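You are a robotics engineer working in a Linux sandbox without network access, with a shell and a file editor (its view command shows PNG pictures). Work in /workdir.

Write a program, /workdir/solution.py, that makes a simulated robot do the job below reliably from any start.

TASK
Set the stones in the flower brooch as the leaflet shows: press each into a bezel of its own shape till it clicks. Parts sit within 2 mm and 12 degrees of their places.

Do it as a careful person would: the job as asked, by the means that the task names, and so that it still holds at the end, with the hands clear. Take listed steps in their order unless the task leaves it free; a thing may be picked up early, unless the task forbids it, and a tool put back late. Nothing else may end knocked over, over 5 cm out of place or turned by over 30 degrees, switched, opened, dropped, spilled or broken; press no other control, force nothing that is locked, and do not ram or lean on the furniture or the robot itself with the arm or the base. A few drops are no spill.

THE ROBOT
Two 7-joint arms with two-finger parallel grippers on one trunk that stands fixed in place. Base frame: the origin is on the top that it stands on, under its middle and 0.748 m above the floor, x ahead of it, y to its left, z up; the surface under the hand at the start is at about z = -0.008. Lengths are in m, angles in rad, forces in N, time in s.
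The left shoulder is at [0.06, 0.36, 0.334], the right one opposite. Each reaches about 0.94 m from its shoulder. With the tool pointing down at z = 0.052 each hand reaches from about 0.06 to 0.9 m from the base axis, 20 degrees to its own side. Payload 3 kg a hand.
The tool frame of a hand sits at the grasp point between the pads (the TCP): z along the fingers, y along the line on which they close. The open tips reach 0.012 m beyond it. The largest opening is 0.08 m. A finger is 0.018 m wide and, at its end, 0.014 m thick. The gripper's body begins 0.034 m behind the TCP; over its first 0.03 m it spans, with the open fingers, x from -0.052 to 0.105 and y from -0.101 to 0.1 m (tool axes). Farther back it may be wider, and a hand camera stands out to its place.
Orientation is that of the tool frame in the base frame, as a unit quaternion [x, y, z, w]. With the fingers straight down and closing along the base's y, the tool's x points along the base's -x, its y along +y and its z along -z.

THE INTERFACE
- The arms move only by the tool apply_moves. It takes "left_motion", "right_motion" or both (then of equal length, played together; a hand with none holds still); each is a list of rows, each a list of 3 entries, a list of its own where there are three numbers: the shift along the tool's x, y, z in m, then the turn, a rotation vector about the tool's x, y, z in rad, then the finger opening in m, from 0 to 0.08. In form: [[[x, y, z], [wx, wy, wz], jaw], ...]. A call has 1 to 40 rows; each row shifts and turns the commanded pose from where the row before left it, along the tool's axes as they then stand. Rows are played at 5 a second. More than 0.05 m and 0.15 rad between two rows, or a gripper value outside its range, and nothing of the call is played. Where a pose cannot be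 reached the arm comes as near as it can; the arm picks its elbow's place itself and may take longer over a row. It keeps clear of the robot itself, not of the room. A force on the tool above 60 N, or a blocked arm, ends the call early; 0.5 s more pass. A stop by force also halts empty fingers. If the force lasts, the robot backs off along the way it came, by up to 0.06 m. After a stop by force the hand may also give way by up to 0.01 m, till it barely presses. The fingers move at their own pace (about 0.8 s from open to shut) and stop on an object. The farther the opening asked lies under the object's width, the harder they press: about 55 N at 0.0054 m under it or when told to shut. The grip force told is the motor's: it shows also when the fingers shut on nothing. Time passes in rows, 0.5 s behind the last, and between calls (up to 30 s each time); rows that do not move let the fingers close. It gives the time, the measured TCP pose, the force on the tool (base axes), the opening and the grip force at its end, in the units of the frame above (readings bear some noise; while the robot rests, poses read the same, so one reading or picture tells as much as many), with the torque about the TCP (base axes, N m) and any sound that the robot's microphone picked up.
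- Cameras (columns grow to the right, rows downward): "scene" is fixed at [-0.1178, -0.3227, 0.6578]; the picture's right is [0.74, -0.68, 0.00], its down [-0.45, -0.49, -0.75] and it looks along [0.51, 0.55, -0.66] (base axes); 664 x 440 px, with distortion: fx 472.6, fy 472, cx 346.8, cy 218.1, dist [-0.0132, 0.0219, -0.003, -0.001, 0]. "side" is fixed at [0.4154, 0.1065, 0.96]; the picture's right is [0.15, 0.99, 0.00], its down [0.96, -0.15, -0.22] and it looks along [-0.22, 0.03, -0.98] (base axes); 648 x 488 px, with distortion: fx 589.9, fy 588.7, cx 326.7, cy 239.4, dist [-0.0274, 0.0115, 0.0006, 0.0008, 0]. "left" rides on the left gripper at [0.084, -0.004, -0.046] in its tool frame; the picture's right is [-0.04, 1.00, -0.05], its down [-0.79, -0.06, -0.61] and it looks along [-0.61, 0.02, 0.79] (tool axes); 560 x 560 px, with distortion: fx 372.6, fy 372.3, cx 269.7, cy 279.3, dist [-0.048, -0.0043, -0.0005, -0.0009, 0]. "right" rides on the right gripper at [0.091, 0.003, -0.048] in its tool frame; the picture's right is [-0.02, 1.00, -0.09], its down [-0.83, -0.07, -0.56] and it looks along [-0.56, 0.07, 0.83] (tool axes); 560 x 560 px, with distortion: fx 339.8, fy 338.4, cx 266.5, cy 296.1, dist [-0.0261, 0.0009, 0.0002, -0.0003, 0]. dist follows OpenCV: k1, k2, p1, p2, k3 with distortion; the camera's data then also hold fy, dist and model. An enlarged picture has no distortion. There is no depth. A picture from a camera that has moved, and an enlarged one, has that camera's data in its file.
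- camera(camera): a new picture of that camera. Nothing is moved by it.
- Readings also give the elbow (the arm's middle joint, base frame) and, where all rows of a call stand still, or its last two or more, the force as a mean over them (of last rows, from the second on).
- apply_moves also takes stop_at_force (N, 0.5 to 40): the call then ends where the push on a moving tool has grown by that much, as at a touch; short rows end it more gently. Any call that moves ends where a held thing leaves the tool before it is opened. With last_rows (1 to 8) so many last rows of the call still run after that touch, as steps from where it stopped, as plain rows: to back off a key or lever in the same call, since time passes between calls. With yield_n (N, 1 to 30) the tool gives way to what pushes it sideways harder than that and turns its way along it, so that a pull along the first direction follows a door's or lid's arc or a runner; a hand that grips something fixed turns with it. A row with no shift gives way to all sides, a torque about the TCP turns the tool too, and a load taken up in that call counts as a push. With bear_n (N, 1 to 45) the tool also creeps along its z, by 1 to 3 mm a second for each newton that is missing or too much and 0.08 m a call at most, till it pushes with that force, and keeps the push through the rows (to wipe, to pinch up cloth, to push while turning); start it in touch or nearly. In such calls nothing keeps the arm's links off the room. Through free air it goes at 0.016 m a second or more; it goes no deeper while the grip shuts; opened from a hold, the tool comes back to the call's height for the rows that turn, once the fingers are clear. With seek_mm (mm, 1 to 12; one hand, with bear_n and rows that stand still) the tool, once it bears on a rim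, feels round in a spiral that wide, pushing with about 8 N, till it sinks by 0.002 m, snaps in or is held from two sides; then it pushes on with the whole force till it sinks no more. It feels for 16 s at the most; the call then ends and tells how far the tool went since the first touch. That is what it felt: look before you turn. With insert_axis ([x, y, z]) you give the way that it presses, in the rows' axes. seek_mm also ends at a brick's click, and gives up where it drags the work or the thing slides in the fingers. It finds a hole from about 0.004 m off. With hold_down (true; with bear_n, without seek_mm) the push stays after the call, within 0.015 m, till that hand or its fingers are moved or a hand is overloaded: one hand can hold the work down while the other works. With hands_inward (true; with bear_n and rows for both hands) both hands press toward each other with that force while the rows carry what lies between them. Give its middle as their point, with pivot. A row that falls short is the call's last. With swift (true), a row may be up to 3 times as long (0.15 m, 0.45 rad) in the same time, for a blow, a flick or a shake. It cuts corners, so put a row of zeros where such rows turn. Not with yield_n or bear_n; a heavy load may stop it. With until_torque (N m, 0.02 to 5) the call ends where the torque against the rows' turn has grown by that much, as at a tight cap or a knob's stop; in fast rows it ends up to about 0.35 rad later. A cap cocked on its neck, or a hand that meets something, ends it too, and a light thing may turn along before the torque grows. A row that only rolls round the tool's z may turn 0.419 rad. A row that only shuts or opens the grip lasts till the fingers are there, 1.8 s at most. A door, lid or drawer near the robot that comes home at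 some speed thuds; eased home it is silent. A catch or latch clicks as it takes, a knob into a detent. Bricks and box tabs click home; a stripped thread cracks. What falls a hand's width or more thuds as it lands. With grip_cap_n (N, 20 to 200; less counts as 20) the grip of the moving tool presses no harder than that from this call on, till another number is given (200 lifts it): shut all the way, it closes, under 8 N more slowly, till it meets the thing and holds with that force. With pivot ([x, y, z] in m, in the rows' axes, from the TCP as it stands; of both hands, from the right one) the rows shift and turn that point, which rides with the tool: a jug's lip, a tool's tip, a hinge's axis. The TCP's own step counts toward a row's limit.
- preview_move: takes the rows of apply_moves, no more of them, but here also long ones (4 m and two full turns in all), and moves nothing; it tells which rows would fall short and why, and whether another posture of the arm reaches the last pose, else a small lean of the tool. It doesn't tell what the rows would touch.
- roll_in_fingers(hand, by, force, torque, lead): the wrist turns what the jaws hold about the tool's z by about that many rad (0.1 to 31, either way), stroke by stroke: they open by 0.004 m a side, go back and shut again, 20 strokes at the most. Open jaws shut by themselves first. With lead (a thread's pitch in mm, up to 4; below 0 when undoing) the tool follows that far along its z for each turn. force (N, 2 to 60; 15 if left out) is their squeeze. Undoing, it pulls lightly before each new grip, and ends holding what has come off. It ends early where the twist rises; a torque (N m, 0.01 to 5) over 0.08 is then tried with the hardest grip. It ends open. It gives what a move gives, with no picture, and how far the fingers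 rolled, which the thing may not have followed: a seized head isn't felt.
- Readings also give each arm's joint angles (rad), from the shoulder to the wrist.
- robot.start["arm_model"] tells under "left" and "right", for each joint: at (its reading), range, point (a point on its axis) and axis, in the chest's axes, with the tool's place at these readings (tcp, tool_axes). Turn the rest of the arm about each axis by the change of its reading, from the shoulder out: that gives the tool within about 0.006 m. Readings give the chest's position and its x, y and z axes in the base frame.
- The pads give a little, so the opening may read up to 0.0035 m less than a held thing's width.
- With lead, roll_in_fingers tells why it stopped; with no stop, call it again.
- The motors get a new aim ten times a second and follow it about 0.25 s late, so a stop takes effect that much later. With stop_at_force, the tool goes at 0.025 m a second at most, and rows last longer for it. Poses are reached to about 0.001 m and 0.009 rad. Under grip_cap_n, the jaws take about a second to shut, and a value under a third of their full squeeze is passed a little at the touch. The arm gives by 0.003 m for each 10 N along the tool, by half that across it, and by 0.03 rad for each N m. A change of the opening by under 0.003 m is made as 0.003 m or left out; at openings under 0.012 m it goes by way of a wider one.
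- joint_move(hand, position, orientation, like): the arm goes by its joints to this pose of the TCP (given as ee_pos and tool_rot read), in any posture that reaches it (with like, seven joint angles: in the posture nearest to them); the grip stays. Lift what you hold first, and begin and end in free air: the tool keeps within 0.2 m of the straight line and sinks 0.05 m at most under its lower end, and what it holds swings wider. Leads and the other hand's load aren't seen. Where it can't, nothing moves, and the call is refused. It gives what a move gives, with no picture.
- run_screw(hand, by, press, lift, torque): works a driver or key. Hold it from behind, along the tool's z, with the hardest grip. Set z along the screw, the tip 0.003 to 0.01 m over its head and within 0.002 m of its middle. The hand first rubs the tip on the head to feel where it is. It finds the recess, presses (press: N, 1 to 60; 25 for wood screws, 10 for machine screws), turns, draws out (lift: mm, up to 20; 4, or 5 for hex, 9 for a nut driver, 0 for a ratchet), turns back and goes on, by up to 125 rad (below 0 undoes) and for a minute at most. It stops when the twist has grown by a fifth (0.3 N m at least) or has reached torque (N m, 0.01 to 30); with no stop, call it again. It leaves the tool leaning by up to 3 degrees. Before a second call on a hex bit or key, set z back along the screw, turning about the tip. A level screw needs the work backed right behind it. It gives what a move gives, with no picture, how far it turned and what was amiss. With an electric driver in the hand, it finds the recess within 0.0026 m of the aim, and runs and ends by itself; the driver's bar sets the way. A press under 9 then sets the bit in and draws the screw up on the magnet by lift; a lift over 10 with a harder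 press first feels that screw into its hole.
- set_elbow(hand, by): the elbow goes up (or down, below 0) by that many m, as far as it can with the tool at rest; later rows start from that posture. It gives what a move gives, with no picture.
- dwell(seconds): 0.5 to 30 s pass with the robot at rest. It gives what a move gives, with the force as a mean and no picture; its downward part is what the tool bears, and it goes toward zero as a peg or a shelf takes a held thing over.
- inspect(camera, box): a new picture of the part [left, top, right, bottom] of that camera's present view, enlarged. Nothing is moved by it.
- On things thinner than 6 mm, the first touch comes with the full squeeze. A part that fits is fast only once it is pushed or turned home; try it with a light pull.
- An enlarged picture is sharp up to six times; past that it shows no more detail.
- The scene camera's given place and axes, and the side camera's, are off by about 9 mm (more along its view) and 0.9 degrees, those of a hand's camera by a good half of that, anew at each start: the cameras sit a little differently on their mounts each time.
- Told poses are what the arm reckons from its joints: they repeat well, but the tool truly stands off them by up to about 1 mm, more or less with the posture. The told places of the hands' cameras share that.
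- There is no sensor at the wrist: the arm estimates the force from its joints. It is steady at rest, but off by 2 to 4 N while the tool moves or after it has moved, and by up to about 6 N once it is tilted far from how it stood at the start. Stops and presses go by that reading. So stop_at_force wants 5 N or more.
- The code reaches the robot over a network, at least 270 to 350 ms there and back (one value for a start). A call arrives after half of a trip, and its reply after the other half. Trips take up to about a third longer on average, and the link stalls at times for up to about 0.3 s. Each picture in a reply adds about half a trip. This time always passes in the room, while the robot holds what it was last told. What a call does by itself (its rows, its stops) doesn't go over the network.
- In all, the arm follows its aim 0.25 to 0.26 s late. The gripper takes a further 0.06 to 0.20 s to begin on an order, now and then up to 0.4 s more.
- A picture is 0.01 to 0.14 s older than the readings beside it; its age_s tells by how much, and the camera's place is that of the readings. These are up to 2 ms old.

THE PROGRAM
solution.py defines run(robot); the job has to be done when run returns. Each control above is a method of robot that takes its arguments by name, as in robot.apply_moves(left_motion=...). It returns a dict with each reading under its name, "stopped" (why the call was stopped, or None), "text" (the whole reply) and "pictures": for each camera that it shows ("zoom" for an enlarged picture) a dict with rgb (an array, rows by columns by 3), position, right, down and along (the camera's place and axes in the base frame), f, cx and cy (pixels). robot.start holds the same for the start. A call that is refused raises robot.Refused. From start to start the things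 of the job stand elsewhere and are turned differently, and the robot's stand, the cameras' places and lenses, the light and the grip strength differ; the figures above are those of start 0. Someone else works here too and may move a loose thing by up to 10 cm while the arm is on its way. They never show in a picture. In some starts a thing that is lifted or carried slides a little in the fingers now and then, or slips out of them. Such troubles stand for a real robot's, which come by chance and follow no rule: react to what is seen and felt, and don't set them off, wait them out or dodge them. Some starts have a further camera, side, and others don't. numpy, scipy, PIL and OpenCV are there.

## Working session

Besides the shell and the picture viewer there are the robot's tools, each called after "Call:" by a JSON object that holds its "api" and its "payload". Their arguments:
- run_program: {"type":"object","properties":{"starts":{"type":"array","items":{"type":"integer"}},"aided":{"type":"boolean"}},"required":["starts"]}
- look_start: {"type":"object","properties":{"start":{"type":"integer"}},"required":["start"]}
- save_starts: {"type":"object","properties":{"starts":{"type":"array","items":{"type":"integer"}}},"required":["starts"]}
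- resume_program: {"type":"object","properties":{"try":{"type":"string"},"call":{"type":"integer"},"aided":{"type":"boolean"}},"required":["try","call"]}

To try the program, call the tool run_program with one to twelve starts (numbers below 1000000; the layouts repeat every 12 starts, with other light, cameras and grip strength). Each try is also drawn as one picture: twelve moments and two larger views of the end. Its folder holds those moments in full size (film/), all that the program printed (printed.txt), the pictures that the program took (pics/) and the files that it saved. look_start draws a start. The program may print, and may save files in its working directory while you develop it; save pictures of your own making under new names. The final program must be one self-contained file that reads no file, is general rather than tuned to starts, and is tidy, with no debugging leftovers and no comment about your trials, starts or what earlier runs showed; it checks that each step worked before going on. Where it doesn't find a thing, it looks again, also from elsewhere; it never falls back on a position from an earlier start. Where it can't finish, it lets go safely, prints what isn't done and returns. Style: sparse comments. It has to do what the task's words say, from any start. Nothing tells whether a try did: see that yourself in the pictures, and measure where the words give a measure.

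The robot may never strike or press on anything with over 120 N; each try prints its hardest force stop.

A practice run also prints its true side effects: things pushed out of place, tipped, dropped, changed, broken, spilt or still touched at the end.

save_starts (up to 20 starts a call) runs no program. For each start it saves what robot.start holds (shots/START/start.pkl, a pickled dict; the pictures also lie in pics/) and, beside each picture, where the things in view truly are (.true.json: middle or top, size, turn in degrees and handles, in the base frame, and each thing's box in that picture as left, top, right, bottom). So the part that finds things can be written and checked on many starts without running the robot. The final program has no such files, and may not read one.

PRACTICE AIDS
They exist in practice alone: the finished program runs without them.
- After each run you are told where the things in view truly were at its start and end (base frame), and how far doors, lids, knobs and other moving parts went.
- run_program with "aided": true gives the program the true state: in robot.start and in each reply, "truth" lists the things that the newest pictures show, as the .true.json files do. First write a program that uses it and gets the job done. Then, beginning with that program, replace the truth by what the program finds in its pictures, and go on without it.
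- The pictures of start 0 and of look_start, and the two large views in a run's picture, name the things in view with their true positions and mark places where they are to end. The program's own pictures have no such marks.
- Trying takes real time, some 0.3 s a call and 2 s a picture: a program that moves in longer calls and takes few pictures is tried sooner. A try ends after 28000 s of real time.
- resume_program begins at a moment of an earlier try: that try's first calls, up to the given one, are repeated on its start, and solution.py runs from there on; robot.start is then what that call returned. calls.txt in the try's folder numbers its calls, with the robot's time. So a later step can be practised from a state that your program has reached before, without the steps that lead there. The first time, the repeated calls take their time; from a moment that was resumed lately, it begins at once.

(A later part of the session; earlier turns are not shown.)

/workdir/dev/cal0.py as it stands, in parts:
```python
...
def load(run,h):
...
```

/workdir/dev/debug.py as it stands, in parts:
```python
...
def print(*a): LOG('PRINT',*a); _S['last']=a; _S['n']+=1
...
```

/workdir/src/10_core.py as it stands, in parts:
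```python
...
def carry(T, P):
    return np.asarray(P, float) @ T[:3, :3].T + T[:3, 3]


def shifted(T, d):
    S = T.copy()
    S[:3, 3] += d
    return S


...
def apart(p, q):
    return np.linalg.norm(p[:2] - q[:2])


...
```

Call:
{"api": "run_program", "payload": {"starts": [2], "aided": true}}

```text
start 2: the program ran to its end; ended at 176 s after 416 calls; force stops 0; side effects: none; picture: runs/018_start2/film.png
truly, at the start (base frame, m): blue petal stone middle [0.23, 0.081, 0.012], turned 5.0 degrees; blue petal stone middle [0.365, 0.25, 0.012], turned -140.0 degrees; blue petal stone middle [0.396, 0.046, 0.012], turned 40.0 degrees; blue petal stone middle [0.173, 0.034, 0.0], turned 23.0 degrees; blue petal stone middle [0.403, 0.24, 0.012], turned 159.0 degrees; green leaf stone middle [0.078, 0.103, 0.0], turned -107.0 degrees; green leaf stone middle [0.37, 0.164, 0.012], turned -169.0 degrees; pink bud stone middle [0.065, 0.209, 0.0], turned 35.0 degrees; pink bud stone middle [0.163, 0.188, 0.0], turned -154.0 degrees; brooch pearl middle [0.33, 0.387, 0.001], turned 2.0 degrees; leaflet middle [0.632, 0.162, 0.125], turned -85.0 degrees; leaflet middle [0.656, -0.285, 0.125], turned -78.0 degrees; pink tiara crystal middle [0.393, -0.138, 0.011], turned -38.0 degrees; green tiara crystal middle [0.403, -0.184, 0.011], turned -58.0 degrees; round tiara pearl middle [0.361, -0.194, 0.012], turned -78.0 degrees; round tiara pearl middle [0.31, -0.16, 0.012], turned -78.0 degrees
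truly, at the end (base frame, m): blue petal stone middle [0.23, 0.081, 0.012], turned 5.0 degrees; blue petal stone middle [0.365, 0.25, 0.012], turned -140.0 degrees; blue petal stone middle [0.396, 0.046, 0.012], turned 40.0 degrees; blue petal stone middle [0.173, 0.034, 0.0], turned 23.0 degrees; blue petal stone middle [0.403, 0.24, 0.012], turned 159.0 degrees; green leaf stone middle [0.078, 0.103, 0.0], turned -107.0 degrees; green leaf stone middle [0.37, 0.164, 0.012], turned -169.0 degrees; pink bud stone middle [0.065, 0.209, 0.0], turned 35.0 degrees; pink bud stone middle [0.163, 0.188, 0.0], turned -154.0 degrees; brooch pearl middle [0.33, 0.387, 0.001], turned 2.0 degrees; leaflet middle [0.656, -0.285, 0.125], turned -78.0 degrees; purple cloth middle [0.433, 0.727, 0.018], its own corners [[0.423, 0.737, -0.005], [0.403, 0.629, 0.007], [0.395, 0.681, 0.051], [0.497, 0.846, -0.005]], 26% lying open; green tiara crystal middle [0.403, -0.184, 0.011], turned -58.0 degrees; round tiara pearl middle [0.361, -0.194, 0.012], turned -78.0 degrees; pink tiara crystal middle [0.393, -0.138, 0.011], turned -38.0 degrees; blue project board middle [0.367, -0.312, 0.004], turned -78.0 degrees
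('not set: pearl, petal, petal, petal, petal, petal, leaf, leaf, bud, bud',) prints 1 views 13 cpu 4
```

```bash
cd /workdir && cat > tmp/pv.py <<'E'
import sys,re; sys.path.insert(0,'dev')
from rv import *
from collections import Counter
D=pickle.load(open('runs/018_start2/pv.pkl','rb')); S=[]
mount=pickle.load(open('runs/018_start2/room.pkl','rb'))[1]
for d in D:
    m=re.search(r'\(row (\d+): (.*?); short by ([\d.]+) m and ([\d.]+)',d['text'])
    d['why']=m and (m[2],int(m[1])>1)
    if m and int(m[1])>1 and 'meet' in m[2] and float(m[4])<.01:
        d['L']=shifted(d['T'],-d['u']*((int(m[1])-1)*.005-float(m[3]))); S.append(d)
if __name__=='__main__':
    print(Counter(d['why'] for d in D))
    for c in((.06,.36),(0,0)):
        for d in sorted([d for d in S if d['c']==c and d['L'][2,3]<.02],key=lambda d:apart(d['L'][:3,3],np.array(c)))[:14]:
            print(c,'az%.0f dyaw%.0f lean%.0f'%(np.degrees(np.arctan2(d['u'][1],d['u'][0])),d['dyaw'],d['lean']),[round(apart(carry(d['L'],p),np.array(c))*1e3) for p in((0,0,0),(0,0,-.068),(0,.07,-.068),(0,-.07,-.068),(.08,0,-.06))],d['why'][0][-12:])
E
python tmp/pv.py
```

```text
Counter({("the arm would meet the robot's body", True): 262, ('the arm would meet the other arm', True): 55, ('joint 2, 7 at its end (1 is at the shoulder)', False): 23, ('the arm would meet the other arm', False): 16, ('joint 7 at its end (1 is at the shoulder)', False): 14, ('the arm is stretched', False): 5, ("the arm would meet the robot's body", False): 5})
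(0.06, 0.36) az-73 dyaw174 lean-53 [124, 178, 196, 187, 123] robot's body
(0.06, 0.36) az-36 dyaw-179 lean-52 [126, 179, 191, 194, 123] robot's body
(0.06, 0.36) az-61 dyaw158 lean-51 [129, 179, 209, 174, 126] robot's body
(0.06, 0.36) az-37 dyaw4 lean29 [129, 162, 180, 172, 228] robot's body
(0.06, 0.36) az-66 dyaw-173 lean-46 [137, 186, 192, 204, 125] robot's body
(0.06, 0.36) az-60 dyaw129 lean-46 [137, 172, 222, 140, 129] robot's body
(0.06, 0.36) az-70 dyaw-136 lean-43 [137, 173, 147, 220, 125] robot's body
(0.06, 0.36) az-57 dyaw145 lean-45 [138, 179, 219, 162, 126] robot's body
(0.06, 0.36) az-46 dyaw14 lean23 [138, 164, 191, 165, 234] robot's body
(0.06, 0.36) az-51 dyaw38 lean21 [141, 161, 207, 137, 225] robot's body
(0.06, 0.36) az-14 dyaw-174 lean-42 [142, 187, 194, 205, 123] robot's body
(0.06, 0.36) az-36 dyaw154 lean-42 [143, 185, 219, 175, 127] robot's body
(0.06, 0.36) az-42 dyaw19 lean18 [144, 164, 196, 160, 236] robot's body
(0.06, 0.36) az-63 dyaw2 lean15 [144, 161, 178, 173, 236] robot's body
(0, 0) az0 dyaw-165 lean-44 [53, 99, 113, 129, 37] robot's body
(0, 0) az14 dyaw-166 lean-42 [57, 101, 115, 131, 38] robot's body
(0, 0) az30 dyaw1 lean27 [58, 89, 114, 113, 157] robot's body
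(0, 0) az-2 dyaw17 lean29 [60, 92, 126, 104, 157] robot's body
(0, 0) az-1 dyaw-8 lean26 [60, 90, 109, 119, 158] robot's body
(0, 0) az21 dyaw7 lean26 [60, 90, 118, 109, 158] robot's body
(0, 0) az9 dyaw28 lean27 [62, 91, 131, 95, 156] robot's body
(0, 0) az11 dyaw-5 lean25 [64, 92, 112, 119, 162] robot's body
(0, 0) az52 dyaw-12 lean23 [65, 91, 106, 123, 161] robot's body
(0, 0) az25 dyaw173 lean-37 [66, 107, 132, 123, 39] robot's body
(0, 0) az29 dyaw164 lean-36 [68, 107, 138, 117, 41] robot's body
(0, 0) az23 dyaw-9 lean18 [70, 90, 108, 121, 164] robot's body
(0, 0) az46 dyaw-33 lean22 [70, 92, 90, 137, 160] robot's body
(0, 0) az27 dyaw-41 lean23 [73, 95, 85, 144, 160] robot's body
```

```bash
cd /workdir && ls && wc -l src/*.py && cat src/10_core.py src/20_shapes.py src/30_view.py
```

```text
build.sh
dev
pics
runs
shots
solution.py
src
start0
tmp
   96 src/10_core.py
   69 src/20_shapes.py
  159 src/30_view.py
  116 src/40_stones.py
  132 src/45_scene.py
  101 src/50_kin.py
  134 src/55_room.py
  259 src/60_arm.py
   72 src/65_grasp.py
  396 src/70_job.py
 1534 total
from collections import namedtuple
from contextlib import suppress
from functools import cached_property
from itertools import product

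import cv2
import numpy as np
from scipy.spatial.distance import cdist
from scipy.spatial.transform import Rotation as Rot

MM = 1e-3
UP = np.array([0.0, 0.0, 1.0])


# ---------------------------------------------------------------- frames

def unit(v):
    v = np.asarray(v, float)
    return v / (np.linalg.norm(v, axis=-1, keepdims=True) + 1e-12)


def dot(a, b):
    return (a * b).sum(-1)


def wrap(a, period=2 * np.pi):
    return (a + period / 2) % period - period / 2


def frame(p=(0, 0, 0), w=(0, 0, 0)):
    T = np.eye(4)
    T[:3, :3] = cv2.Rodrigues(np.array(w, float))[0]
    T[:3, 3] = p
    return T


def flat(x, y, z, yaw=0.0):
    return frame((x, y, z), (0, 0, yaw))


def inv(T):
    S = np.eye(4)
    S[:3, :3] = T[:3, :3].T
    S[:3, 3] = -T[:3, 3] @ T[:3, :3]
    return S


def carry(T, P):
    return np.asarray(P, float) @ T[:3, :3].T + T[:3, 3]


def shifted(T, d):
    S = T.copy()
    S[:3, 3] += d
    return S


def rotvec(T):
    return Rot.from_matrix(T[:3, :3]).as_rotvec()


def yaw_of(T):
    return np.arctan2(T[1, 0], T[0, 0])


def apart(p, q):
    return np.linalg.norm(p[:2] - q[:2])


def at_height(xy, z):
    return np.column_stack([xy, np.full(len(xy), z)])


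def along_edges(A, B, step, trim=0.0):
    """Points spread along the segments A-B, and the segments' directions at them."""
    A, B = np.asarray(A, float), np.asarray(B, float)
    n = np.maximum(1, np.round(np.linalg.norm(B - A, axis=1) / step)).astype(int)
    i = np.repeat(np.arange(len(A)), n)
    t = trim + (1 - 2 * trim) * np.concatenate([(np.arange(k) + 0.5) / k for k in n])
    return A[i] + (B - A)[i] * t[:, None], unit(B - A)[i]


def along_loop(P, step, trim=0.0):
    return along_edges(P, np.roll(P, -1, 0), step, trim)


def rectangle(length, width):
    return np.array([[1, 1], [-1, 1], [-1, -1], [1, -1]]) * [length / 2, width / 2]


def crossing(p, u, q, v):
    """Where the rays from p along u and from q along v come nearest, and by how much they miss."""
    n = np.cross(u, v)
    t = dot(np.cross(q - p, v), n) / (dot(n, n) + 1e-12)
    miss = dot(q - p, unit(n))
    return p + t[..., None] * u + miss[..., None] / 2 * unit(n), np.abs(miss)


# ---------------------------------------------------------------- the kit's shapes (at scale 1)

def mirrored(half):
    half = np.array(half, float) * MM
    return np.vstack([half, (half[1:-1] * [1, -1])[::-1]])


def ngon(n, radius):
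    a = np.arange(n) * 2 * np.pi / n
    return radius * np.column_stack([np.cos(a), np.sin(a)])


def outward(outline):
    return unit(np.roll(outline, -1, 0) - outline)[:, ::-1] * [1, -1]


def grown(outline, by):
    n = outward(outline)
    m = np.roll(n, 1, 0)
    return outline + by * (n + m) / (1 + (n * m).sum(1))[:, None]


OUTLINE = {
    "pearl": ngon(32, 7.5 * MM),
    "petal": mirrored([(11.12, 0), (4.6, 4.6), (-2.36, 7.09), (-6.84, 6.88), (-9.95, 4.44), (-11.12, 0)]),
    "leaf": mirrored([(12.5, 0), (7.97, 4.02), (2.79, 6.11), (-2.79, 6.11), (-7.97, 4.02), (-12.5, 0)]),
    "bud": ngon(12, 6.5 * MM),
}


def solid(kind):
    o = OUTLINE[kind]
    rings = [(grown(o, -0.5 * MM), 0), (o, 0.55)]
    if kind == "pearl":
        rings += [(o * np.cos(a), 6.75 + 6.25 * np.sin(a)) for a in np.linspace(0, 1.4, 8)]
    else:
        c = o.mean(0)
        rings += [(o, 7.35), (c + 0.795 * ((o + np.roll(o, -1, 0)) / 2 - c), 9.3), (c + 0.53 * (o - c), 10.3)]
    return np.vstack([at_height(ring, z * MM) for ring, z in rings])


SOLID = {kind: solid(kind) for kind in OUTLINE}
MIDDLE = {"pearl": (0, 0, 5.6 * MM), "petal": (-1.2 * MM, 0, 4.6 * MM), "leaf": (0, 0, 4.6 * MM), "bud": (0, 0, 4.6 * MM)}


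def resting(kind, tilt, side=0):
    """Pose, over the spot under its middle, of a stone that is tipped by tilt toward its direction side (degrees)."""
    T = frame(w=(0, np.radians(tilt), 0)) @ flat(0, 0, 0, -np.radians(side))
    return shifted(T, -np.append(carry(T, MIDDLE[kind])[:2], carry(T, SOLID[kind])[:, 2].min()))


RESTS = {kind: [resting(kind, *way) for way in [(0,), (180,), *ways]] for kind, ways in {
    "pearl": [(95,), (120,), (145,), (166,)],
    "petal": [(90, 70), (90, -70), (90, 93), (90, -93)],
    "leaf": [(90, 90)],
    "bud": [(90, 15)]}.items()}
SYMMETRY = {"pearl": 24, "petal": 1, "leaf": 2, "bud": 12}

# In the leaflet's order: kind, x, y and turn, in the frame of the top of the block that carries the brooch.
BEZELS = ([("pearl", -24 * MM, 0, 0)]
          + [("petal", (-24 - 25.1 * np.cos(a)) * MM, -25.1 * np.sin(a) * MM, a) for a in np.radians([0, 72, 144, 216, 288])]
          + [("leaf", 31 * MM, side * 17.5 * MM, side * np.radians(50)) for side in (1, -1)]
          + [("bud", 56 * MM, side * 13 * MM, 0) for side in (1, -1)])
FLOOR, RIM = 2.0 * MM, 4.5 * MM
BLOCK, BOARD = rectangle(0.16, 0.1), rectangle(0.39, 0.2) + (0, 0.02)
MAT_DEPTH, TABLE_DEPTH = 13.5 * MM, 25.5 * MM
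BROOCH = mirrored([(65, 0), (62, 20), (38, 30), (-35, 38), (-62, 6), (-63, 0)])


# ---------------------------------------------------------------- pictures and edges

def blur(img, sigma):
    return cv2.GaussianBlur(img, (0, 0), sigma)


def disc(radius):
    return cv2.getStructuringElement(cv2.MORPH_ELLIPSE, (2 * int(radius) + 1,) * 2)


class View:
    """An enlarged (distortion-free) picture, with the pose of the tool that carried the camera."""

    def __init__(self, pic, tool, mount, jaw=0.08):
        self.rgb = np.ascontiguousarray(pic["rgb"])
        self.img = blur(self.rgb.astype(np.float32), 0.7)
        self.f = np.array([pic["f"], pic.get("fy", pic["f"])])
        self.c = np.array([pic["cx"], pic["cy"]])
        self.size = np.array(self.rgb.shape[1::-1])
        self.tool, self.jaw = tool, jaw
        self.cam = tool @ mount
        self.clear = np.ones(self.rgb.shape[:2], np.uint8)

    @property
    def eye(self):
        return self.cam[:3, 3]

    def pixels(self, Q):
        return Q[..., :2] / np.maximum(Q[..., 2:], 5e-3) * self.f + self.c

    def project(self, P):
        return self.pixels(carry(inv(self.cam), P))

    def rays(self, uv):
        return unit((np.asarray(uv, float) - self.c) / self.f @ self.cam[:3, :2].T + self.cam[:3, 2])

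    def on_plane(self, uv, z):
        d = self.rays(uv)
        return self.eye + d * (z - self.eye[2]) / np.minimum(d[..., 2:], -0.02)

    def px_per_m(self, P):
        return self.f[0] / ((P - self.eye) @ self.cam[:3, 2])

    def sees(self, uv, margin=3):
        ok = np.all((uv > margin) & (uv < self.size - 1 - margin), -1)
        ij = np.clip(np.round(uv), 0, self.size - 1).astype(int)
        return ok & (self.clear[ij[..., 1], ij[..., 0]] > 0)

    def paint(self, mask, P, value):
        cv2.fillConvexPoly(mask, cv2.convexHull(np.clip(self.project(P), -2e4, 2e4).round().astype(np.int32)), value)

    def hide(self, P):
        self.paint(self.clear, P, 0)

    def sample(self, uv, img=None):
        uv = uv.astype(np.float32)
        return cv2.remap(self.img if img is None else img, uv[..., 0], uv[..., 1], cv2.INTER_LINEAR,
                         borderMode=cv2.BORDER_REPLICATE)

    @cached_property
    def grain(self):
        step = cv2.Sobel(self.img - blur(self.img, 2.5), -1, 1, 0)[::3, ::3] / 4
        return float(np.median(np.linalg.norm(step, axis=2))) + 0.2

    @cached_property
    def field(self):
        """Direction of sharp edges, as its second and fourth harmonics; about zero on smooth or grainy ground."""
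        fine = self.img - blur(self.img, 2.5)
        g = (cv2.Sobel(fine, -1, 1, 0) + 1j * cv2.Sobel(fine, -1, 0, 1)) / 4
        z = (g * g).sum(2)
        size = np.abs(z) + 1e-6
        z = z / size
        weight = size / (size + (3 * self.grain) ** 2) * self.clear
        return (np.dstack([z.real, z.imag, (z * z).real, (z * z).imag]) * weight[..., None]).astype(np.float32)

    def edges(self, T, P, D):
        """Pixels and picture normals of edge points P with directions D, on a model at T in the camera."""
        uv = self.pixels(carry(T, P))
        return uv, unit(self.pixels(carry(T, P + 1e-4 * D)) - uv)[:, ::-1] * [1, -1]

    def snap(self, uv, normal, reach):
        """Offset to the best sharp edge along each normal, and its strength against the grain."""
        k = np.arange(-reach - 4, reach + 5)
        line = uv[:, None] + k[None, :, None] * normal[:, None]
        side = normal[:, None, ::-1] * [1, -1]
        profile = sum(self.sample(line + s * side) for s in (-2, -1, 0, 1, 2)) / 5
        step = (profile[:, 2:] - profile[:, :-2]) / self.grain
        size = np.linalg.norm(step, axis=2)
        a, b, c = size[:, 2:-4], size[:, 3:-3], size[:, 4:-2]
        sharp = np.clip(b - ((step[:, :-6] + step[:, 6:]) * unit(step[:, 3:-3])).sum(2) / 2, 0, b) * (b >= a) * (b > c)
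        j = (sharp ** 2 / (sharp ** 2 + 9) * np.exp(-0.6 * (k[4:-4] / reach) ** 2)).argmax(1)
        i = np.arange(len(uv))
        a, b, c = a[i, j], b[i, j], c[i, j]
        return j - reach + np.clip(0.5 * (c - a) / (2 * b - a - c + 1e-6), -0.5, 0.5), sharp[i, j]


class Matcher:
    """Slides outlines over a coarse copy of a view's edge field."""

    def __init__(self, view, cell, radius):
        self.cell = max(1, int(round(cell)))
        self.r = int(np.ceil(radius / self.cell))
        coarse = blur(view.field, 0.7 * self.cell)[::self.cell, ::self.cell] * self.cell
        self.last = np.array(coarse.shape[1::-1]) + 2 * self.r - 1
        padded = np.pad(coarse, ((2 * self.r,) * 2, (2 * self.r,) * 2, (0, 0)))
        self.windows = np.lib.stride_tricks.sliding_window_view(padded, (2 * self.r + 1,) * 2, (0, 1))

    def best(self, uv, normal):
        ij = np.clip(np.round(uv / self.cell).astype(int) + self.r, 0, self.last)
        z = (normal[:, 0] + 1j * normal[:, 1]) ** 2
        code = np.column_stack([z.real, z.imag, (z * z).real, (z * z).imag]).astype(np.float32)
        score = np.tensordot(code, self.windows[ij[:, 1], ij[:, 0]], 2) / len(uv)
        row, col = np.unravel_index(score.argmax(), score.shape)
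        return float(score[row, col]), (np.array([col, row]) - self.r) * self.cell


def fit_edges(views, outline, place, sigma, reaches, start=None):
    """Fits parameters (with prior spread sigma about zero) so that model edges lie on picture edges.

    place(x, view) gives the model's pose in the camera, outline(pose, view) its edge points and directions.
    A reach of over 20 px slides the whole outline. Also returns the share of the edge that was found in place."""
    sigma = np.asarray(sigma, float)
    x = np.zeros(len(sigma)) if start is None else np.array(start, float)

    def observe(reach):
        found, visible = [], 0
        for view in views:
            T = place(x, view)
            P, D = outline(T, view)
            uv, normal = view.edges(T, P, D)
            seen = view.sees(uv)
            visible += max(seen.sum(), 0.3 * len(uv))
            if seen.any():
                P, uv, normal = P[seen], uv[seen], normal[seen]
                if reach > 20:
                    found.append((view, P, uv + Matcher(view, 1.5 + reach / 40, reach).best(uv, normal)[1], normal))
                else:
                    offset, strength = view.snap(uv, normal, reach)
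                    ok = strength > 1.5
                    found.append((view, P[ok], (uv + offset[:, None] * normal)[ok], normal[ok]))
        return found, visible

    def misfit(y, found):
        return np.concatenate([[]] + [((v.pixels(carry(place(y, v), P)) - uv) * n).sum(1) for v, P, uv, n in found])

    for reach in reaches:
        found, _ = observe(max(2, int(round(reach))))
        width = max(0.5, min(reach, 20) / 4)
        r = misfit(x, found)
        J = np.column_stack([(misfit(x + d, found) - r) * 1e3 for d in np.diag(sigma) * 1e-3])
        move = np.zeros(len(x))
        for _ in range(6):
            weight = 0.25 / (width ** 2 + (reach <= 20) * (r + J @ move) ** 2)
            move = -np.linalg.solve(J.T * weight @ J + np.eye(len(x)), J.T @ (weight * r) + x / sigma)
        x = x + move * sigma
    found, visible = observe(2)
    return x, float((np.abs(misfit(x, found)) < 0.8).sum() / max(visible, 1))
```

```bash
cd /workdir && cat src/40_stones.py src/45_scene.py
```

```text
# ---------------------------------------------------------------- seeing stones

PLAUSIBLE, SURE, CHECKED = 0.4, 0.58, 1.1


class Stone:
    def __init__(self, kind, pose, scale):
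        self.kind, self.pose, self.scale = kind, pose, scale
        self.quality, self.trust, self.tries = 0.0, 0.0, 0

    @cached_property
    def middle(self):
        return carry(self.pose, np.multiply(MIDDLE[self.kind], self.scale))

    @cached_property
    def corners(self):
        return carry(self.pose, SOLID[self.kind] * self.scale)

    @cached_property
    def footprint(self):
        return prism(np.eye(4), grown(hull_of(self.corners), 1.5 * MM), self.corners[:, 2].max())

    @property
    def bottom(self):
        return self.corners[:, 2].min()

    @property
    def tilt(self):
        return np.arccos(np.clip(self.pose[2, 2], -1, 1))

    @property
    def merit(self):
        """The quality of the fit, marked down for a stone on its side, which any corner resembles."""
        return self.quality - 0.04 * (self.tilt > 0.1) - 0.13 * (np.sin(self.tilt) > 0.1)

    def within(self, T):
        return Stone(self.kind, T @ self.pose, self.scale)

    def moved(self, shift, turn=(0, 0, 0)):
        return self.within(frame(self.middle + shift, turn) @ frame(-self.middle))

    def silhouette(self, T, view, step=0.6 * MM):
        P = SOLID[self.kind] * self.scale
        hull = cv2.convexHull(view.pixels(carry(T, P)).astype(np.float32), returnPoints=False)[:, 0]
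        A, B = P[hull], P[np.roll(hull, -1)]
        if self.kind == "pearl" and unit(T[:3, 3]) @ T[:3, 2] > 0.25:
            base = np.arange(len(OUTLINE["pearl"]))
            inner = base[~np.isin(base, hull) & ~np.isin(base + len(base), hull)]
            A, B = np.vstack([A, P[inner]]), np.vstack([B, P[(inner + 1) % len(base)]])
        return along_edges(A, B, step)

    def match(self, views, matchers):
        """How well the silhouette fits nearby, and where the stone's middle is then."""
        middle, scores, rays = self.middle, [], []
        for view, matcher in zip(views, matchers):
            T = inv(view.cam) @ shifted(self.pose, middle - self.middle)
            score, shift = matcher.best(*view.edges(T, *self.silhouette(T, view, MM)))
            middle = view.on_plane(view.project(middle) + shift, middle[2])
            scores.append(score)
            rays += [view.eye, unit(middle - view.eye)]
        return np.mean(scores), crossing(*rays)[0] if len(views) == 2 else middle

    def fitted(self, views, sigma, reach, axes=np.eye(3)):
        """The stone moved so that its silhouette lies on the views' edges; sigma is its freedom along and about axes."""
        def at(x):
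            return self.moved(axes @ x[:3], axes @ x[3:6])

        def place(x, view):
            return inv(view.cam) @ shifted(at(x).pose, x[6:] * (views.index(view) - (len(views) - 1) / 2))

        reach *= views[0].px_per_m(self.middle)
        reaches = ([reach] if reach > 20 else []) + list(np.geomspace(np.clip(reach, 3, 9), 2, 4))
        x, share = fit_edges(views, self.silhouette, place, list(sigma) + [0.5 * MM] * 3, reaches)
        stone = at(x)
        stone.quality = share
        return stone


def recognise(views, spot, radius, scale, rests=RESTS):
    """Stones that could be lying within radius of the ground point spot, the likeliest first."""
    matchers = [Matcher(view, 0.4 * MM * view.px_per_m(spot), r * view.px_per_m(spot)) for view, r in zip(views, (radius, 8 * MM))]
    guesses = []
    for kind in rests:
        for rest in rests[kind]:
            span = 2 * np.pi / (SYMMETRY[kind] if abs(rest[2, 2]) > 0.999 else 1)
            stones = [Stone(kind, flat(*spot, yaw) @ shifted(rest, rest[:3, 3] * (scale - 1)), scale)
                      for yaw in np.arange(0, span - 0.01, np.radians(15 if kind == "pearl" else 7.5))]
            scores, middles = zip(*(stone.match(views, matchers) for stone in stones))
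            for i in np.flatnonzero(scores >= np.maximum(np.roll(scores, 1), np.roll(scores, -1))):
                guesses.append((scores[i] * (1.15 if rest[2, 2] > 0.999 else 1), stones[i], middles[i]))
    found = []
    for _, stone, middle in sorted(guesses, key=lambda guess: -guess[0]):
        if len(found) < 16 and sum(other.kind == stone.kind for other in found) < 7:
            rise = MM if len(views) == 2 else 0.3 * MM
            lean = 0.015 if abs(stone.pose[2, 2]) > 0.999 else 0.08
            found.append(stone.moved(middle - stone.middle).fitted(views, [MM, MM, rise, lean, lean, 0.1], 0.6 * MM))
    return sorted(found, key=lambda stone: -stone.merit)


def specks(view, z):
    """Stone-sized spots that differ from the ground round them, in colour or by a rim: (strength, pixel)."""
    cell = MM * view.px_per_m(view.on_plane(view.size / 2, z))
    shrink = 1 / max(1.0, cell)
    mm = cell * shrink
    small = cv2.resize(view.img, None, fx=shrink, fy=shrink, interpolation=cv2.INTER_AREA)
    tone = np.log(small + 20) @ np.array([[1, -1, 0], [0.5, 0.5, -1], [0.1, 0.1, 0.1]], np.float32).T
    tone = np.clip((tone - (tone.max((0, 1)) + tone.min((0, 1))) / 2) * 250 + 128, 0, 255)
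    odd = np.linalg.norm(blur(tone - cv2.medianBlur(tone.round().astype(np.uint8), 2 * int(15 * mm) + 1), mm), axis=2)
    rim = cv2.resize(np.linalg.norm(blur(view.field[..., :2], 1), axis=2), small.shape[1::-1], interpolation=cv2.INTER_AREA)
    signal = blur(np.log1p(odd / 4) + 2 * rim, 4.5 * mm)
    xx, yy, xy = (cv2.Sobel(signal, -1, *order) * 5 * mm * mm for order in ((2, 0), (0, 2), (1, 1)))
    peak = -(xx + yy) / 2 - np.hypot((xx - yy) / 2, xy)
    rows, cols = np.nonzero((peak == cv2.dilate(peak, disc(6 * mm))) & (peak > 0.04))
    return [(peak[r, c], (np.array([c, r]) + 0.5) / shrink - 0.5) for r, c in zip(rows, cols)]


# ---------------------------------------------------------------- seeing the fingers, the block and the leaflets

PAD_EDGES = np.array([[(8.37, 9.81, -5.29), (8.85, 9.49, 8.49)], [(-8.69, 0.29, -5.41), (-8.86, 7.8, -5.52)],
                      [(8.5, 8.16, -5.83), (-8.5, 7.97, -6.03)], [(6.67, 1.06, 11.35), (7.51, 9.46, 10.89)],
                      [(-8.64, 0.06, -5.29), (-8.49, -0.07, 0.0)]]) * MM
MOUNT_SPREAD = [4 * MM, 4 * MM, 6 * MM, 0.006, 0.006, 0.006]


def pad_edges(T, view):
    E = PAD_EDGES + (0, view.jaw / 2, 0)
    E = np.vstack([E, E * (1, -1, 1)])
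    return along_edges(E[:, 0], E[:, 1], 0.5 * MM, 0.05)


def bezel_frame(i, scale):
    _, x, y, yaw = BEZELS[i]
    return flat(x * scale, y * scale, FLOOR * scale, yaw)


def rim_edges(bezels):
    loops = [carry(bezel_frame(i, 1), at_height(grown(OUTLINE[BEZELS[i][0]], by * MM), RIM - FLOOR))
             for i in bezels for by in (0.97, 1.85)]
    return [np.vstack(part) for part in zip(*(along_loop(loop, 1.5 * MM) for loop in loops))]


BLOCK_EDGES = along_loop(at_height(BLOCK, 0), 2 * MM, 0.02)


def scaled(T, scale):
    return T @ np.diag([scale, scale, scale, 1])


def spot_block(view, z):
    """Pose and scale of a light rectangle of the block's size on dark ground, or None."""
    red = view.img[..., 0]
    px = view.f[0] / (view.eye[2] - z)
    best, found = 0.25, None
    for level in np.geomspace(*np.percentile(red, [2, 90]) + 5, 12):
        mask = cv2.morphologyEx((red > level).astype(np.uint8), cv2.MORPH_OPEN, disc(max(1, 0.002 * px)))
        for contour in cv2.findContours(mask, cv2.RETR_LIST, cv2.CHAIN_APPROX_NONE)[0]:
            if not 0.004 < cv2.contourArea(contour) / px ** 2 < 0.04:
                continue
            inside = cv2.morphologyEx(cv2.drawContours(0 * mask, [contour], 0, 1, -1), cv2.MORPH_OPEN, disc(0.012 * px))
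            ring = cv2.dilate(inside, disc(0.018 * px)) > inside
            for outline in cv2.findContours(inside, cv2.RETR_EXTERNAL, cv2.CHAIN_APPROX_NONE)[0]:
                xy = view.on_plane(outline[:, 0], z)[:, :2].astype(np.float32)
                centre, (a, b), angle = cv2.minAreaRect(xy)
                scale = np.sqrt(a * b / 0.016)
                if abs(scale - 1) > 0.2 or abs(max(a, b) / min(a, b) - 1.6) > 0.2:
                    continue
                score = (cv2.contourArea(xy) / (a * b)) ** 6 * (1 - np.median(red[ring]) / np.median(red[inside > 0]))
                if score > best:
                    best, found = score, (flat(*centre, z, np.radians(angle + 90 * (a < b))), scale)
    return found


def facing(view, block, scale):
    """The block's frame with x toward the buds, told by the bezels' rims."""
    matcher = Matcher(view, 1, 3 * MM * view.px_per_m(block[:3, 3]))
    rims = rim_edges(range(len(BEZELS)))
    return max((block, block @ flat(0, 0, 0, np.pi)),
               key=lambda T: matcher.best(*view.edges(scaled(inv(view.cam) @ T, scale), *rims))[0])


def fit_mount(finger_views, block_views, told, block=np.eye(4), scale=1.0, start=None):
    """Finds how the camera sits on the hand, together with the block's pose and scale."""
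    def unpack(x):
        return told @ frame(x[:3], x[3:6]), block @ flat(*x[6:10]), scale + x[10]

    def place(x, view):
        mount, T, s = unpack(x)
        if view in finger_views:
            return inv(mount)
        return scaled(inv(shifted(view.tool, x[11:].reshape(-1, 3)[block_views.index(view)]) @ mount) @ T, s)

    sigma = MOUNT_SPREAD + [0.02, 0.02, 0.02, 0.1, 0.1] + [0.4 * MM] * 3 * len(block_views)
    x = np.zeros(len(sigma))
    if start is not None:
        x[:6] = np.append((inv(told) @ start)[:3, 3], rotvec(inv(told) @ start))
    x, share = fit_edges(finger_views + block_views, lambda T, view: pad_edges(T, view) if view in finger_views else BLOCK_EDGES,
                         place, sigma, [100, 40, 22, 12, 8, 5, 3, 2, 2], x)
    return *unpack(x), share


def stereo_points(a, b):
    """Points in the room, triangulated from the features that two views share."""
    sift = cv2.SIFT_create(contrastThreshold=0.02)
    (ka, da), (kb, db) = (sift.detectAndCompute(cv2.cvtColor(v.rgb, cv2.COLOR_RGB2GRAY), v.clear) for v in (a, b))
    if min(len(ka), len(kb)) < 2:
        return np.zeros((0, 3))
    uv = np.reshape([(ka[m.queryIdx].pt, kb[m.trainIdx].pt) for m, n in cv2.BFMatcher().knnMatch(da, db, k=2)
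                     if m.distance < 0.8 * n.distance], (-1, 2, 2))
    P, miss = crossing(a.eye, a.rays(uv[:, 0]), b.eye, b.rays(uv[:, 1]))
    return P[miss < 2.5 * MM]


LEAFLET_SLOPE, LEAFLET_HEIGHT = np.tan(np.radians(28)), 0.285


def find_leaflets(P, table):
    """Frames (on the foot line, x to the back) and widths of the leaning sheets among the points P."""
    P = P[(P[:, 2] > table + 0.03) & (P[:, 2] < table + LEAFLET_HEIGHT) & (P[:, 0] > 0.25)] - table * UP
    sheets = []
    while len(P) > 10 and len(sheets) < 3:
        yaws = np.radians(np.arange(-45, 45, 0.5))
        depth = P @ np.array([np.cos(yaws), np.sin(yaws), np.full(len(yaws), -LEAFLET_SLOPE)])
        votes = np.array([np.convolve(np.histogram(d, 1000, (0, 1))[0], np.hanning(13), "same") for d in depth.T])
        k, foot = np.unravel_index(votes.argmax(), votes.shape)
        off = np.abs(depth[:, k] - (foot + 0.5) * MM)
        along = P @ (-np.sin(yaws[k]), np.cos(yaws[k]), 0)
        run = np.sort(along[off < 5 * MM])
        run = max(np.split(run, np.flatnonzero(np.diff(run) > 0.07) + 1), key=len)
        if len(run) < 10:
            break
        sheets.append((flat(0, 0, table, yaws[k]) @ flat((foot + 0.5) * MM, (run[0] + run[-1]) / 2, 0), np.ptp(run) + 0.05))
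        P = P[(off > 0.02) | (along < run[0] - 0.02) | (along > run[-1] + 0.02)]
    return sheets


def blue_ground(view, mat, z):
    """Points of the largest patch that is clearly bluer than the black mat (of which mat holds points)."""
    tone = np.log(view.img + 10)
    blue = blur(tone[..., 2] - tone[..., 0], 1)
    mask = blue > np.median(view.sample(view.project(mat)[None], blue)) + 0.17
    px = view.f[0] / (view.eye[2] - z)
    mask = cv2.morphologyEx(mask.astype(np.uint8) & view.clear, cv2.MORPH_CLOSE, disc(0.009 * px))
    count, labels = cv2.connectedComponents(mask)
    cores = np.bincount(labels[cv2.erode(mask, disc(0.03 * px), borderValue=0) > 0], minlength=1)
    rows, cols = np.nonzero((labels == cores.argmax()) & (mask > 0))
    return view.on_plane(np.column_stack([cols, rows]), z)[:, :2]
```

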